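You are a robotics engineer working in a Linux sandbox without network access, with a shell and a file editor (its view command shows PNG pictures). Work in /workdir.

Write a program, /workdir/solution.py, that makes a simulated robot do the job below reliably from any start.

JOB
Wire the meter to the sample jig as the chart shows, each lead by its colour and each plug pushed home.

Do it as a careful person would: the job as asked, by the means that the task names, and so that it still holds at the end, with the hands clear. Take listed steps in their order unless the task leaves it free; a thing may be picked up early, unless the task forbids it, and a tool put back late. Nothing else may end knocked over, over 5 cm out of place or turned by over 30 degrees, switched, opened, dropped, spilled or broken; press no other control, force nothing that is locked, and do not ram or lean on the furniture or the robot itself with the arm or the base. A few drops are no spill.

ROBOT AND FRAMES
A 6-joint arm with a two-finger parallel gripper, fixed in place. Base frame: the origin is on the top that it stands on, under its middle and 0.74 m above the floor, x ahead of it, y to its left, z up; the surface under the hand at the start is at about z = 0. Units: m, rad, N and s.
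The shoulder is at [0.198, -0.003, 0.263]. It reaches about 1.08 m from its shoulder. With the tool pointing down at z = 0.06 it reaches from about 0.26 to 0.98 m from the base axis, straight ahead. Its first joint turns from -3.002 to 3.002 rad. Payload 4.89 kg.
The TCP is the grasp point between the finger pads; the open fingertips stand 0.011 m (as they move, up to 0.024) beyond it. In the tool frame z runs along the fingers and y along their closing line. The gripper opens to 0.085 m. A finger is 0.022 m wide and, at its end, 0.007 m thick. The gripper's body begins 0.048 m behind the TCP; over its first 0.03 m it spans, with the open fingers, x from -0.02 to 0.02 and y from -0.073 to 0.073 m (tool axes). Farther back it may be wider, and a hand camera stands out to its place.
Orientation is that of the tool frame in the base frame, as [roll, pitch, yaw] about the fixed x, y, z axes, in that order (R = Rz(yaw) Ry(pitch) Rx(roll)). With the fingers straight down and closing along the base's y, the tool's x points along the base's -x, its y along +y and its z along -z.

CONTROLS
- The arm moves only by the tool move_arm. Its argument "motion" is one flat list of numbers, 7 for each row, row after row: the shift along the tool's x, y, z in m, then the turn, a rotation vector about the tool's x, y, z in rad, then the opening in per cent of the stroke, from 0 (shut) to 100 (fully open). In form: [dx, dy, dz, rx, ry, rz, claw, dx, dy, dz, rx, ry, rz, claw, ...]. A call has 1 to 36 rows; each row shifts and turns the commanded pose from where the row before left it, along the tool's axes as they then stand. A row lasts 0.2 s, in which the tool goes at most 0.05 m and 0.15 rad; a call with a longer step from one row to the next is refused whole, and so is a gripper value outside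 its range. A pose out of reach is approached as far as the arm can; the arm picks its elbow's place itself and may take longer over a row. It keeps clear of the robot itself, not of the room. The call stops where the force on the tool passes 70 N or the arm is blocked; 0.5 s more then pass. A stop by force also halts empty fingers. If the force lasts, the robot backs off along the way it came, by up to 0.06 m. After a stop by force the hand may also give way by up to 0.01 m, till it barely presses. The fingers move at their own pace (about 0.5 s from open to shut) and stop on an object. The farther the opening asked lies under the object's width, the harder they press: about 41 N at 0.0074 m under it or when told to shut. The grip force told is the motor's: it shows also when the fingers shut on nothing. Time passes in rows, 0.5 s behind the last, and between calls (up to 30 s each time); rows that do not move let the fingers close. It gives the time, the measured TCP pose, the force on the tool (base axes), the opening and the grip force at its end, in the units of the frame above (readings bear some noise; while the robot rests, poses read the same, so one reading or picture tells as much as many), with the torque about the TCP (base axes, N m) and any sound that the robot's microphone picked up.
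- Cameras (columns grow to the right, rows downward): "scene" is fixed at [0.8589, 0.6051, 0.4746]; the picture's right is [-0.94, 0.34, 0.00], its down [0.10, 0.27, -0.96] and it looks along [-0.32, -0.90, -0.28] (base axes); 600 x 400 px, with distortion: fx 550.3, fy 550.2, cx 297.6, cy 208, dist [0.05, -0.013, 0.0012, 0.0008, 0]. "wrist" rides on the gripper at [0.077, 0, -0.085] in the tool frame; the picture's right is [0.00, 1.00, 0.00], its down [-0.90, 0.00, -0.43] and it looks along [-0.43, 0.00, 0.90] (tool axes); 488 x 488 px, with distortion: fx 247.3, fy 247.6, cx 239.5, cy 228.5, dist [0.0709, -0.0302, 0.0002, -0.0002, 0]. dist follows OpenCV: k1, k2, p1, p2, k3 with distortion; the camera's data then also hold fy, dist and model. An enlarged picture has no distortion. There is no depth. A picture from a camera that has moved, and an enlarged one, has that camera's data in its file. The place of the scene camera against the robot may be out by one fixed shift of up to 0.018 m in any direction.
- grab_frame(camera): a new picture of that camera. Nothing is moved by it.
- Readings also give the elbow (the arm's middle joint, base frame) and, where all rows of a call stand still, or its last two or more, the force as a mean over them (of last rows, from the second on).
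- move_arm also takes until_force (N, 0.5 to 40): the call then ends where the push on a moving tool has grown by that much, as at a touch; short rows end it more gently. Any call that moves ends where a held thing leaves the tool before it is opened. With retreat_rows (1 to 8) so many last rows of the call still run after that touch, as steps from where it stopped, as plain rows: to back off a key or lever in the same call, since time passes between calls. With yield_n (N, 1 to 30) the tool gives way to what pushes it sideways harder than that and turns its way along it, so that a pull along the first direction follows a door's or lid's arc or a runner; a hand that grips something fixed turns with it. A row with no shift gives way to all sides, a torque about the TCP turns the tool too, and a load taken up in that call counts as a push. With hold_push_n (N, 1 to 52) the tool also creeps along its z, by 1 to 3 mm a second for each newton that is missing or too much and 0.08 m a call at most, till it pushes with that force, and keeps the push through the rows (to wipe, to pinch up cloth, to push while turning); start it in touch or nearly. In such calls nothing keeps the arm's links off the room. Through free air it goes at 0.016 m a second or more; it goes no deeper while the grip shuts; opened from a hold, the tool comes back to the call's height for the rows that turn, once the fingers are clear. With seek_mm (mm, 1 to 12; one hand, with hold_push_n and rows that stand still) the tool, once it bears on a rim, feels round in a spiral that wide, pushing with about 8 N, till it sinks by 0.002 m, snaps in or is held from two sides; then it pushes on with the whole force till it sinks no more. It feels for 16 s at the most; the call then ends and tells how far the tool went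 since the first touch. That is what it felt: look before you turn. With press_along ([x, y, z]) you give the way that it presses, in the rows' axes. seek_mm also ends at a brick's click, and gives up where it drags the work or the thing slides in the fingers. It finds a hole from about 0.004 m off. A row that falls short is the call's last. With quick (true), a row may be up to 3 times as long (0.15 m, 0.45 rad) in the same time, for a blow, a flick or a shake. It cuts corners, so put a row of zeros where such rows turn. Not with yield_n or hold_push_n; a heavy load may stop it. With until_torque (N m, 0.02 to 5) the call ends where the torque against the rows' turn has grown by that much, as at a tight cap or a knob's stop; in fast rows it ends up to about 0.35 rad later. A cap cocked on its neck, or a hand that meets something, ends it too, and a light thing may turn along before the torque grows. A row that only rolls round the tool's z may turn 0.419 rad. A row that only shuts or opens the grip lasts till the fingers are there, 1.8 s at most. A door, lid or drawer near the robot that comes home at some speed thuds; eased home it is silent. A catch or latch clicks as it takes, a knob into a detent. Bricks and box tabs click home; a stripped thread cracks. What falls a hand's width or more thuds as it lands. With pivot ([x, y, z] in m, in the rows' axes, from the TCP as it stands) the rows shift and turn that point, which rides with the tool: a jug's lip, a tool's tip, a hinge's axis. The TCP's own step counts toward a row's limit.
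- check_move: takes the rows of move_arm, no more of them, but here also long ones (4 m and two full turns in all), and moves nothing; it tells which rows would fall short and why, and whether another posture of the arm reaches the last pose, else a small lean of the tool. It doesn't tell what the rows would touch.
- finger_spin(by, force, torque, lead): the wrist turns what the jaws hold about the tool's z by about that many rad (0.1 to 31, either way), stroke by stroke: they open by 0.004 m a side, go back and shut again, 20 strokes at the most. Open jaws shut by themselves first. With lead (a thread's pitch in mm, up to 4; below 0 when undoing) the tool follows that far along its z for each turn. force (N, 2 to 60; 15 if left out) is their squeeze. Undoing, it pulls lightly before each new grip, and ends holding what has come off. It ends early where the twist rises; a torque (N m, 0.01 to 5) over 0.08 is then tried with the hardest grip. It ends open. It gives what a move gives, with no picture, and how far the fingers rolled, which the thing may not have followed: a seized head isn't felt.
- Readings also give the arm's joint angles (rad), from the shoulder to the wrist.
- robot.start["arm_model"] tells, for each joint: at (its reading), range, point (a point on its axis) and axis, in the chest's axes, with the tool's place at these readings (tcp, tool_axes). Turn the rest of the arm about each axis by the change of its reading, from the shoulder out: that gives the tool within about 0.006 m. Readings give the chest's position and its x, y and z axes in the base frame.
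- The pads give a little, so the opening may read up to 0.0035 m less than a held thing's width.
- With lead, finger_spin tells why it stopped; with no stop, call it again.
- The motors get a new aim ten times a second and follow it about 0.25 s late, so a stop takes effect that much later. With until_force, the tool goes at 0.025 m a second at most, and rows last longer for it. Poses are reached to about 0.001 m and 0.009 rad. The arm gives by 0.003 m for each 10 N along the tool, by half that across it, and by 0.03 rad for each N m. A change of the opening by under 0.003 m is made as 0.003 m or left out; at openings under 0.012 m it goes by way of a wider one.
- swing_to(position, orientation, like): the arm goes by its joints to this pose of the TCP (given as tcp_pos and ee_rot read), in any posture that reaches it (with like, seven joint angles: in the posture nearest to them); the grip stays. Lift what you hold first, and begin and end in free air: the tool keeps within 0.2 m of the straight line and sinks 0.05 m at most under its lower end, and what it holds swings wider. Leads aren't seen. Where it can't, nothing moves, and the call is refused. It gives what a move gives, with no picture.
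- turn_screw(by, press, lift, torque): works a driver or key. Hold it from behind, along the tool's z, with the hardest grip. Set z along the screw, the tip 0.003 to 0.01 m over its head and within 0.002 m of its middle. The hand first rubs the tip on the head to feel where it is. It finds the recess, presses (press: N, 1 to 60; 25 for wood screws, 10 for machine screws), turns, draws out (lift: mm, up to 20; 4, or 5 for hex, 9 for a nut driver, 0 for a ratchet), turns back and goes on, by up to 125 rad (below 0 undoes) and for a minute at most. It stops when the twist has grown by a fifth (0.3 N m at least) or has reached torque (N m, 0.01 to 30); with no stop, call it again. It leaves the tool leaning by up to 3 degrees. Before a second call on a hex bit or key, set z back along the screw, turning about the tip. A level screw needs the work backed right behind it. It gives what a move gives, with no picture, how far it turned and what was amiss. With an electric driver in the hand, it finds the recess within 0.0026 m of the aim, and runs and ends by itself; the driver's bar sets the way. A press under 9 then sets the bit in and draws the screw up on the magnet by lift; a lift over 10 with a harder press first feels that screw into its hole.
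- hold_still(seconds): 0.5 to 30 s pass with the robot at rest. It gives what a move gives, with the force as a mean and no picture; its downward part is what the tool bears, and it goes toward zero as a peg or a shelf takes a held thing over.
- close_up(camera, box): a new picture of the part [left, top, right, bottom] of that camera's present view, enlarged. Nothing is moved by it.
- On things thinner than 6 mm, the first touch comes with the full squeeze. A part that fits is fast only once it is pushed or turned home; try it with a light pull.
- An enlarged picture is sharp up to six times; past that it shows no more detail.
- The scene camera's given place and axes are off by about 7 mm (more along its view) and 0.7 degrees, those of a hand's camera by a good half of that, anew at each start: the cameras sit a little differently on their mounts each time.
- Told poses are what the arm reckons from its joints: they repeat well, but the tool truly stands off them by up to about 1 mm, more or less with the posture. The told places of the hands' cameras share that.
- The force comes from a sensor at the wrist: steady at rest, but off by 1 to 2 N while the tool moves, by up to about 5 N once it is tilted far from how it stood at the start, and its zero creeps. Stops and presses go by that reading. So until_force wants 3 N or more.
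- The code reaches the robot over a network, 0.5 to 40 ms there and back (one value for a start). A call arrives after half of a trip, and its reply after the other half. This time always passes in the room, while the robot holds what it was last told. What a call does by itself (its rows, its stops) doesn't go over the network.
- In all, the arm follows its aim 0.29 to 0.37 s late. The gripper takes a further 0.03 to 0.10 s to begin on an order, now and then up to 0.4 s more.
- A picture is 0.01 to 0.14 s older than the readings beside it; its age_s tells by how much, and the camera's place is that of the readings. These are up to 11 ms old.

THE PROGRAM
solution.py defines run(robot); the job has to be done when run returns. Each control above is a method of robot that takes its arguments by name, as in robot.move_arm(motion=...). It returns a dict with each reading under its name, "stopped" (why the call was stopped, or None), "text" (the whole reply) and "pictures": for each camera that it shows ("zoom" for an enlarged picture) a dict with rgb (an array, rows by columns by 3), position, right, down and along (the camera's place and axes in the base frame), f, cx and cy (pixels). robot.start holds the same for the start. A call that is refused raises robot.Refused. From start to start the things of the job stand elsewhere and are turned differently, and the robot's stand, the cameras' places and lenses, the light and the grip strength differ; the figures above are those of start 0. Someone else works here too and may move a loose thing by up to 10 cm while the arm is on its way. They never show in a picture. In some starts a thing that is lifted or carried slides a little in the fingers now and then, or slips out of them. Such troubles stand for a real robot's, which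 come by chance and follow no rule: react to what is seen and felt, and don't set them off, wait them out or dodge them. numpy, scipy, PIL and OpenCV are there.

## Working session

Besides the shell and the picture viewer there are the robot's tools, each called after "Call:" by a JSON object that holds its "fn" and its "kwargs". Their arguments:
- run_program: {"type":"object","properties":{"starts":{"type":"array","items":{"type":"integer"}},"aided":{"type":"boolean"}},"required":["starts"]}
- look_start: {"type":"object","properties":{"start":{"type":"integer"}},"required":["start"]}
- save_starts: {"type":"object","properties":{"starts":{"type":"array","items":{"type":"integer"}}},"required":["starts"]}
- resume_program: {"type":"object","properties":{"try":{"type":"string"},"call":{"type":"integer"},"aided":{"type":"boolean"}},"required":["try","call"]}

Start 0 reads:
time_s: 0.0
tcp_pos: [0.1842, -0.4491, 0.329]
ee_rot: [3.142, 0.0, 3.141]
wrist_force: [0.0, 0.0, 0.0]
moment: [0.0, 0.0, 0.0]
gripper_width: 0.0851
finger_force: 0.1
joint angles: [-1.593, -0.066, 0.0, 1.937, 1.871, 1.571, -1.593]
elbow: [0.068, 0.0279, 0.6871]
chest position: [0.0, -0.0, 0.263]
chest axes: [[1.0, 0.0, 0.0], [0.0, 1.0, 0.0], [0.0, 0.0, 1.0]]
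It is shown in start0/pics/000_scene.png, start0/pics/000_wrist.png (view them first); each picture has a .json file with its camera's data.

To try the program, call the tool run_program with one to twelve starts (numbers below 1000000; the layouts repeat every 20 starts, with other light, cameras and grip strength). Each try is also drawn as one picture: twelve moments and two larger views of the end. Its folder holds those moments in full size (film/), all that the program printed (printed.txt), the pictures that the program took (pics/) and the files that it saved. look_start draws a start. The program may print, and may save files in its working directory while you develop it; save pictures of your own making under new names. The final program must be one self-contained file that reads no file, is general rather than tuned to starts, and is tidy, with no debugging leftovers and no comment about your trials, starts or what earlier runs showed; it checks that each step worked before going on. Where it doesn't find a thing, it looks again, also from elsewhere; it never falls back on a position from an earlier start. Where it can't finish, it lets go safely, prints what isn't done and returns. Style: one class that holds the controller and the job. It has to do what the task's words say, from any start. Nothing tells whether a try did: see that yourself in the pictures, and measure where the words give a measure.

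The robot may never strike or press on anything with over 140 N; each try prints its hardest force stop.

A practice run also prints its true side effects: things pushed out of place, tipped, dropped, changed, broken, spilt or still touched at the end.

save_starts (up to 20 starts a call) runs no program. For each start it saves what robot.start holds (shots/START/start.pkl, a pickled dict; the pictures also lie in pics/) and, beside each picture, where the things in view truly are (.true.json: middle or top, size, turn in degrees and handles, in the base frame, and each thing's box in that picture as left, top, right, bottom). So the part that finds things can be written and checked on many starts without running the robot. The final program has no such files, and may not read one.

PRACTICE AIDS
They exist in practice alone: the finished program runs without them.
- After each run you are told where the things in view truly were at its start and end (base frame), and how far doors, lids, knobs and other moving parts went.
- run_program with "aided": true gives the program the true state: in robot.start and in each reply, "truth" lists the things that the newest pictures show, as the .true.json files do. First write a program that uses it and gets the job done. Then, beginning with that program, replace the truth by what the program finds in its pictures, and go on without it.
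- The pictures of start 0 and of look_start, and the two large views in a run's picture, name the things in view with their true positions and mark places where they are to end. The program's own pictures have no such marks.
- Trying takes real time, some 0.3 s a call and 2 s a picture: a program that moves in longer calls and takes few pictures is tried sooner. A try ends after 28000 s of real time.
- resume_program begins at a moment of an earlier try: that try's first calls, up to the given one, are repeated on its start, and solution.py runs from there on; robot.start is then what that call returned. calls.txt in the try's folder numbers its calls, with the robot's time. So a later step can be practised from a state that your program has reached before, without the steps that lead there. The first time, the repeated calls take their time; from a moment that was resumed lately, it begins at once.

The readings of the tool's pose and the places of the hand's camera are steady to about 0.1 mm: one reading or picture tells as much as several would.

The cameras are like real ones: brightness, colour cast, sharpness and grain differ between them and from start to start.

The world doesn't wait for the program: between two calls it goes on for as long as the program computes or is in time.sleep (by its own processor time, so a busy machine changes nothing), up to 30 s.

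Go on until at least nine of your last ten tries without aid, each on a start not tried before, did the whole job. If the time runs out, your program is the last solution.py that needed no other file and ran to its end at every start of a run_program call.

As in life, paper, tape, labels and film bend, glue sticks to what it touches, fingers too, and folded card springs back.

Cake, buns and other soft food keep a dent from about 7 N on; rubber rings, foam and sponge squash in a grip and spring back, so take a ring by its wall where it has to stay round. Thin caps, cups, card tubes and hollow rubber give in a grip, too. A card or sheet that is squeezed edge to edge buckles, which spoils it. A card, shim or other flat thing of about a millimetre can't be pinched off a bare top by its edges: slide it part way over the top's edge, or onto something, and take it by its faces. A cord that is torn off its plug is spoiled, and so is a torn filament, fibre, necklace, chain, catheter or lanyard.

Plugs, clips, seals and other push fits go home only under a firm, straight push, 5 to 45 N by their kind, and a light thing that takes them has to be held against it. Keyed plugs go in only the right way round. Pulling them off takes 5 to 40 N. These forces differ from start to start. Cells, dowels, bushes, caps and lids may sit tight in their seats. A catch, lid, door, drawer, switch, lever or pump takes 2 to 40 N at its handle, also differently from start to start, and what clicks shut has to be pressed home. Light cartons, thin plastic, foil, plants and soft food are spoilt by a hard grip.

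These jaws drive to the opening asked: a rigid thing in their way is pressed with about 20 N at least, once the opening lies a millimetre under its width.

```bash
cd /workdir; ls -laR . | head -50; cat start0/pics/*.json; nproc; free -g; python3 -c "import cv2, numpy, scipy, sys; print(cv2.__version__, numpy.__version__, scipy.__version__, sys.version)"
```

```text
.:
total 16
drwxr-xr-x  4 agent agent 4096 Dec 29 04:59 .
drwxr-xr-x 22 root  root  4096 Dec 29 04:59 ..
drwxr-xr-x  2 agent agent 4096 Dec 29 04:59 pics
drwxr-xr-x  3 agent agent 4096 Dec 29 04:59 start0

./pics:
total 8
drwxr-xr-x 2 agent agent 4096 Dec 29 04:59 .
drwxr-xr-x 4 agent agent 4096 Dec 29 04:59 ..

./start0:
total 12
drwxr-xr-x 3 agent agent 4096 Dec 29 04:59 .
drwxr-xr-x 4 agent agent 4096 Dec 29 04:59 ..
drwxr-xr-x 2 agent agent 4096 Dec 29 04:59 pics

./start0/pics:
total 660
drwxr-xr-x 2 agent agent   4096 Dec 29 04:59 .
drwxr-xr-x 3 agent agent   4096 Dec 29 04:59 ..
-rw-r--r-- 1 agent agent    272 Jan  1  1970 000_scene.json
-rw-r--r-- 1 agent agent 343250 Jan  1  1970 000_scene.png
-rw-r--r-- 1 agent agent    277 Jan  1  1970 000_wrist.json
-rw-r--r-- 1 agent agent 312306 Jan  1  1970 000_wrist.png
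{"position": [0.8589, 0.6051, 0.4746], "right": [-0.9418, 0.3361, 0.0], "down": [0.095, 0.2663, -0.9592], "along": [-0.3224, -0.9034, -0.2828], "f": 550.3, "cx": 297.6, "cy": 208.0, "fy": 550.2, "dist": [0.05, -0.013, 0.0012, 0.0008, 0], "model": "radial", "age_s": 0.027}{"position": [0.1071, -0.4497, 0.4123], "right": [0.0002, 1.0, -0.0003], "down": [0.9024, -0.0001, 0.4309], "along": [0.4309, -0.0004, -0.9024], "f": 247.3, "cx": 239.5, "cy": 228.5, "fy": 247.6, "dist": [0.0709, -0.0302, 0.0002, -0.0002, 0], "model": "radial", "age_s": 0.041}2
               total        used        free      shared  buff/cache   available
Mem:               3           0           3           0           0           3
Swap:              0           0           0
4.12.0 2.3.5 1.16.1 3.13.15 (main, Aug  5 2026, 12:25:43) [GCC 15.3.0]
```

View /workdir/start0/pics/000_scene.png

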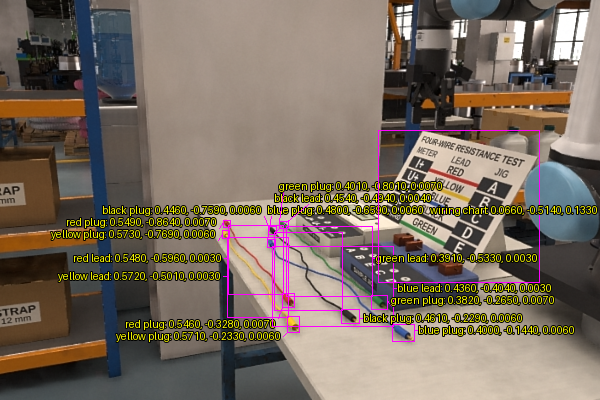

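View /workdir/start0/pics/000_wrist.png

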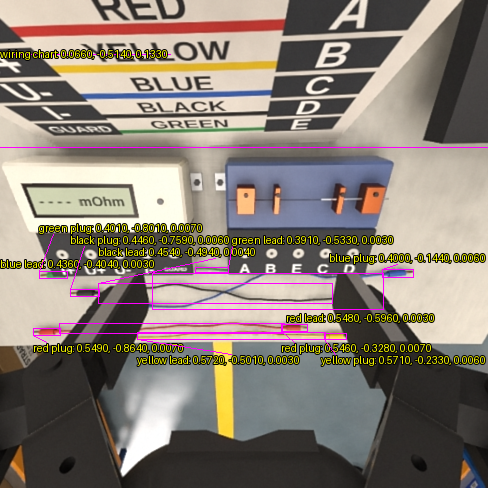

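Call:
{"fn": "save_starts", "kwargs": {"starts": [0,1,2,3,4,5,6,7,8,9,10,11,12,13,14,15,16,17,18,19]}}

```text
shots/0: start.pkl, pics/000_scene.true.json, pics/000_wrist.true.json
shots/1: start.pkl, pics/000_scene.true.json, pics/000_wrist.true.json
shots/2: start.pkl, pics/000_scene.true.json, pics/000_wrist.true.json
shots/3: start.pkl, pics/000_scene.true.json, pics/000_wrist.true.json
shots/4: start.pkl, pics/000_scene.true.json, pics/000_wrist.true.json
shots/5: start.pkl, pics/000_scene.true.json, pics/000_wrist.true.json
shots/6: start.pkl, pics/000_scene.true.json, pics/000_wrist.true.json
shots/7: start.pkl, pics/000_scene.true.json, pics/000_wrist.true.json
shots/8: start.pkl, pics/000_scene.true.json, pics/000_wrist.true.json
shots/9: start.pkl, pics/000_scene.true.json, pics/000_wrist.true.json
shots/10: start.pkl, pics/000_scene.true.json, pics/000_wrist.true.json
shots/11: start.pkl, pics/000_scene.true.json, pics/000_wrist.true.json
shots/12: start.pkl, pics/000_scene.true.json, pics/000_wrist.true.json
shots/13: start.pkl, pics/000_scene.true.json, pics/000_wrist.true.json
shots/14: start.pkl, pics/000_scene.true.json, pics/000_wrist.true.json
shots/15: start.pkl, pics/000_scene.true.json, pics/000_wrist.true.json
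shots/16: start.pkl, pics/000_scene.true.json, pics/000_wrist.true.json
shots/17: start.pkl, pics/000_scene.true.json, pics/000_wrist.true.json
shots/18: start.pkl, pics/000_scene.true.json, pics/000_wrist.true.json
shots/19: start.pkl, pics/000_scene.true.json, pics/000_wrist.true.json
```

```bash
cd /workdir; ls shots/0 shots/0/pics; cat shots/0/pics/000_scene.true.json; echo; python3 -c "
import pickle
s=pickle.load(open('shots/0/start.pkl','rb'))
for k,v in s.items():
    if k=='pictures':
        for c,p in v.items():
            print(c,{a:(b.shape if hasattr(b,'shape') else b) for a,b in p.items()})
    else: print(k,repr(v))
"
```

```text
shots/0:
pics
start.pkl

shots/0/pics:
000_scene.json
000_scene.png
000_scene.true.json
000_wrist.json
000_wrist.png
000_wrist.true.json
{"time_s": 0.0, "things": [{"name": "red lead", "centre": [0.548, -0.596, 0.003], "corners": [[0.549, -0.838, 0.006], [0.549, -0.838, 0.006], [0.546, -0.354, 0.006], [0.546, -0.354, 0.006]], "top_z": 0.007, "box": [228, 225, 283, 294]}, {"name": "red plug", "centre": [0.549, -0.864, 0.007], "size": [0.013, 0.013, 0.056], "yaw": -9.0, "tilt": 90, "foot_top_z": [0.0, 0.013], "box": [223, 220, 230, 227]}, {"name": "red plug", "centre": [0.546, -0.328, 0.007], "size": [0.013, 0.013, 0.056], "yaw": -135.0, "tilt": 90, "foot_top_z": [0.0, 0.013], "box": [282, 293, 294, 307]}, {"name": "yellow lead", "centre": [0.572, -0.501, 0.003], "corners": [[0.573, -0.743, 0.006], [0.573, -0.743, 0.006], [0.571, -0.259, 0.006], [0.571, -0.259, 0.006]], "top_z": 0.007, "box": [227, 237, 288, 317]}, {"name": "yellow plug", "centre": [0.573, -0.769, 0.006], "size": [0.013, 0.013, 0.056], "yaw": 0.0, "tilt": 90, "foot_top_z": [-0.001, 0.014], "box": [222, 230, 229, 238]}, {"name": "yellow plug", "centre": [0.571, -0.233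, 0.006], "size": [0.013, 0.013, 0.056], "yaw": -179.0, "tilt": 90, "foot_top_z": [-0.001, 0.014], "box": [287, 316, 299, 332]}, {"name": "blue lead", "centre": [0.436, -0.404, 0.003], "corners": [[0.483, -0.633, 0.006], [0.483, -0.633, 0.006], [0.404, -0.17, 0.006], [0.404, -0.17, 0.006]], "top_z": 0.007, "box": [272, 246, 393, 326]}, {"name": "blue plug", "centre": [0.48, -0.659, 0.006], "size": [0.013, 0.013, 0.056], "yaw": -7.0, "tilt": 90, "foot_top_z": [-0.001, 0.014], "box": [267, 239, 275, 247]}, {"name": "blue plug", "centre": [0.4, -0.144, 0.006], "size": [0.013, 0.013, 0.056], "yaw": -172.0, "tilt": 90, "foot_top_z": [-0.001, 0.014], "box": [392, 324, 414, 341]}, {"name": "black lead", "centre": [0.454, -0.494, 0.004], "corners": [[0.446, -0.733, 0.006], [0.465, -0.255, 0.006], [0.465, -0.255, 0.006], [0.446, -0.733, 0.006]], "top_z": 0.007, "box": [274, 232, 342, 310]}, {"name": "black plug", "centre": [0.446, -0.759, 0.006], "size": [0.013, 0.013, 0.056], "yaw": 180.0, "tilt": 90, "foot_top_z": [-0.001, 0.014], "box": [268, 226, 276, 234]}, {"name": "black plug", "centre": [0.461, -0.229, 0.006], "size": [0.013, 0.013, 0.056], "yaw": 6.0, "tilt": 90, "foot_top_z": [-0.001, 0.014], "box": [341, 309, 359, 323]}, {"name": "green lead", "centre": [0.391, -0.533, 0.003], "corners": [[0.4, -0.775, 0.006], [0.4, -0.775, 0.006], [0.382, -0.291, 0.006], [0.382, -0.291, 0.006]], "top_z": 0.007, "box": [286, 226, 372, 296]}, {"name": "green plug", "centre": [0.401, -0.801, 0.007], "size": [0.013, 0.013, 0.056], "yaw": -174.0, "tilt": 90, "foot_top_z": [0.0, 0.013], "box": [279, 221, 288, 228]}, {"name": "green plug", "centre": [0.382, -0.265, 0.007], "size": [0.013, 0.013, 0.056], "yaw": -3.0, "tilt": 90, "foot_top_z": [0.0, 0.013], "box": [371, 295, 387, 309]}, {"name":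 "wiring chart", "centre": [0.066, -0.514, 0.133], "size": [0.42, 0.193, 0.265], "yaw": 91.0, "tilt": 0, "foot_top_z": [0.0, 0.265], "box": [378, 130, 539, 282]}]}
stopped None
text 'time_s: 0.0\ntcp_pos: [0.1842, -0.4491, 0.329]\nee_rot: [3.142, 0.0, 3.141]\nwrist_force: [0.0, 0.0, 0.0]\nmoment: [0.0, 0.0, 0.0]\ngripper_width: 0.0851\nfinger_force: 0.1\njoint angles: [-1.593, -0.066, 0.0, 1.937, 1.871, 1.571, -1.593]\nelbow: [0.068, 0.0279, 0.6871]\nchest position: [0.0, -0.0, 0.263]\nchest axes: [[1.0, 0.0, 0.0], [0.0, 1.0, 0.0], [0.0, 0.0, 1.0]]'
time_s 0.0
tcp_pos [0.1842, -0.4491, 0.329]
ee_rot [3.142, 0.0, 3.141]
wrist_force [0.0, 0.0, 0.0]
moment [0.0, 0.0, 0.0]
gripper_width 0.0851
finger_force 0.1
joint angles [-1.593, -0.066, 0.0, 1.937, 1.871, 1.571, -1.593]
elbow [0.068, 0.0279, 0.6871]
chest position [0.0, -0.0, 0.263]
chest axes [[1.0, 0.0, 0.0], [0.0, 1.0, 0.0], [0.0, 0.0, 1.0]]
scene {'position': (3,), 'right': (3,), 'down': (3,), 'along': (3,), 'f': 550.3, 'cx': 297.6, 'cy': 208.0, 'fy': 550.2, 'dist': (5,), 'model': 'radial', 'age_s': 0.027, 'rgb': (400, 600, 3)}
wrist {'position': (3,), 'right': (3,), 'down': (3,), 'along': (3,), 'f': 247.3, 'cx': 239.5, 'cy': 228.5, 'fy': 247.6, 'dist': (5,), 'model': 'radial', 'age_s': 0.041, 'rgb': (488, 488, 3)}
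arm_model {'at': [-1.59279, -0.06615, 0.0, 1.93714, 1.87099, 1.57062, -1.59279], 'range': [[-2.96706, 2.96706], [-1.65806, 1.95477], [0.0, 0.0], [0.03491, 2.86234], [-1.15192, 4.76475], [-2.96706, 2.96706], [-3.05433, 3.05433]], 'point': [[0.06, 0.0, 0.0], [0.198, -0.003, 0.0], [0.198, -0.003, 0.0], [0.0676, 0.0279, 0.4241], [0.0594, -0.3464, 0.3082], [0.1863, -0.3492, 0.3082], [0.1842, -0.4492, 0.2082]], 'axis': [[0.0, 0.0, 1.0], [0.9998, -0.022, 0.0], [0.0, 0.0, 0.0], [0.9998, -0.022, 0.0], [-0.9998, 0.022, 0.0], [0.022, 0.9998, 0.0], [0.0002, 0.0, -1.0]], 'slides': [False, False, False, False, False, False, False], 'tcp': [0.1842, -0.4492, 0.0661], 'tool_axes': [[-1.0, 0.0, -0.0002], [0.0, 1.0, 0.0], [0.0002, 0.0, -1.0]]}
```

```bash
cd /workdir; mkdir -p dev view; cat > dev/mont.py <<'E'
import pickle, numpy as np, cv2
for cam in ['scene','wrist']:
  for h in range(2):
    ims=[]
    for i in range(h*10,h*10+10):
        s=pickle.load(open(f'shots/{i}/start.pkl','rb'))
        im=np.ascontiguousarray(s['pictures'][cam]['rgb'][...,::-1]).copy()
        cv2.putText(im,str(i),(5,25),0,0.9,(0,255,255),2)
        ims.append(im)
    ims+= [np.zeros_like(ims[0])]*2
    n=3 if cam=='scene' else 4
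    m=np.vstack([np.hstack(ims[r*n:r*n+n]) for r in range(12//n)])
    cv2.imwrite(f'view/m_{cam}{h}.png',m)
E
python3 dev/mont.py
```

```text
(no output)
```

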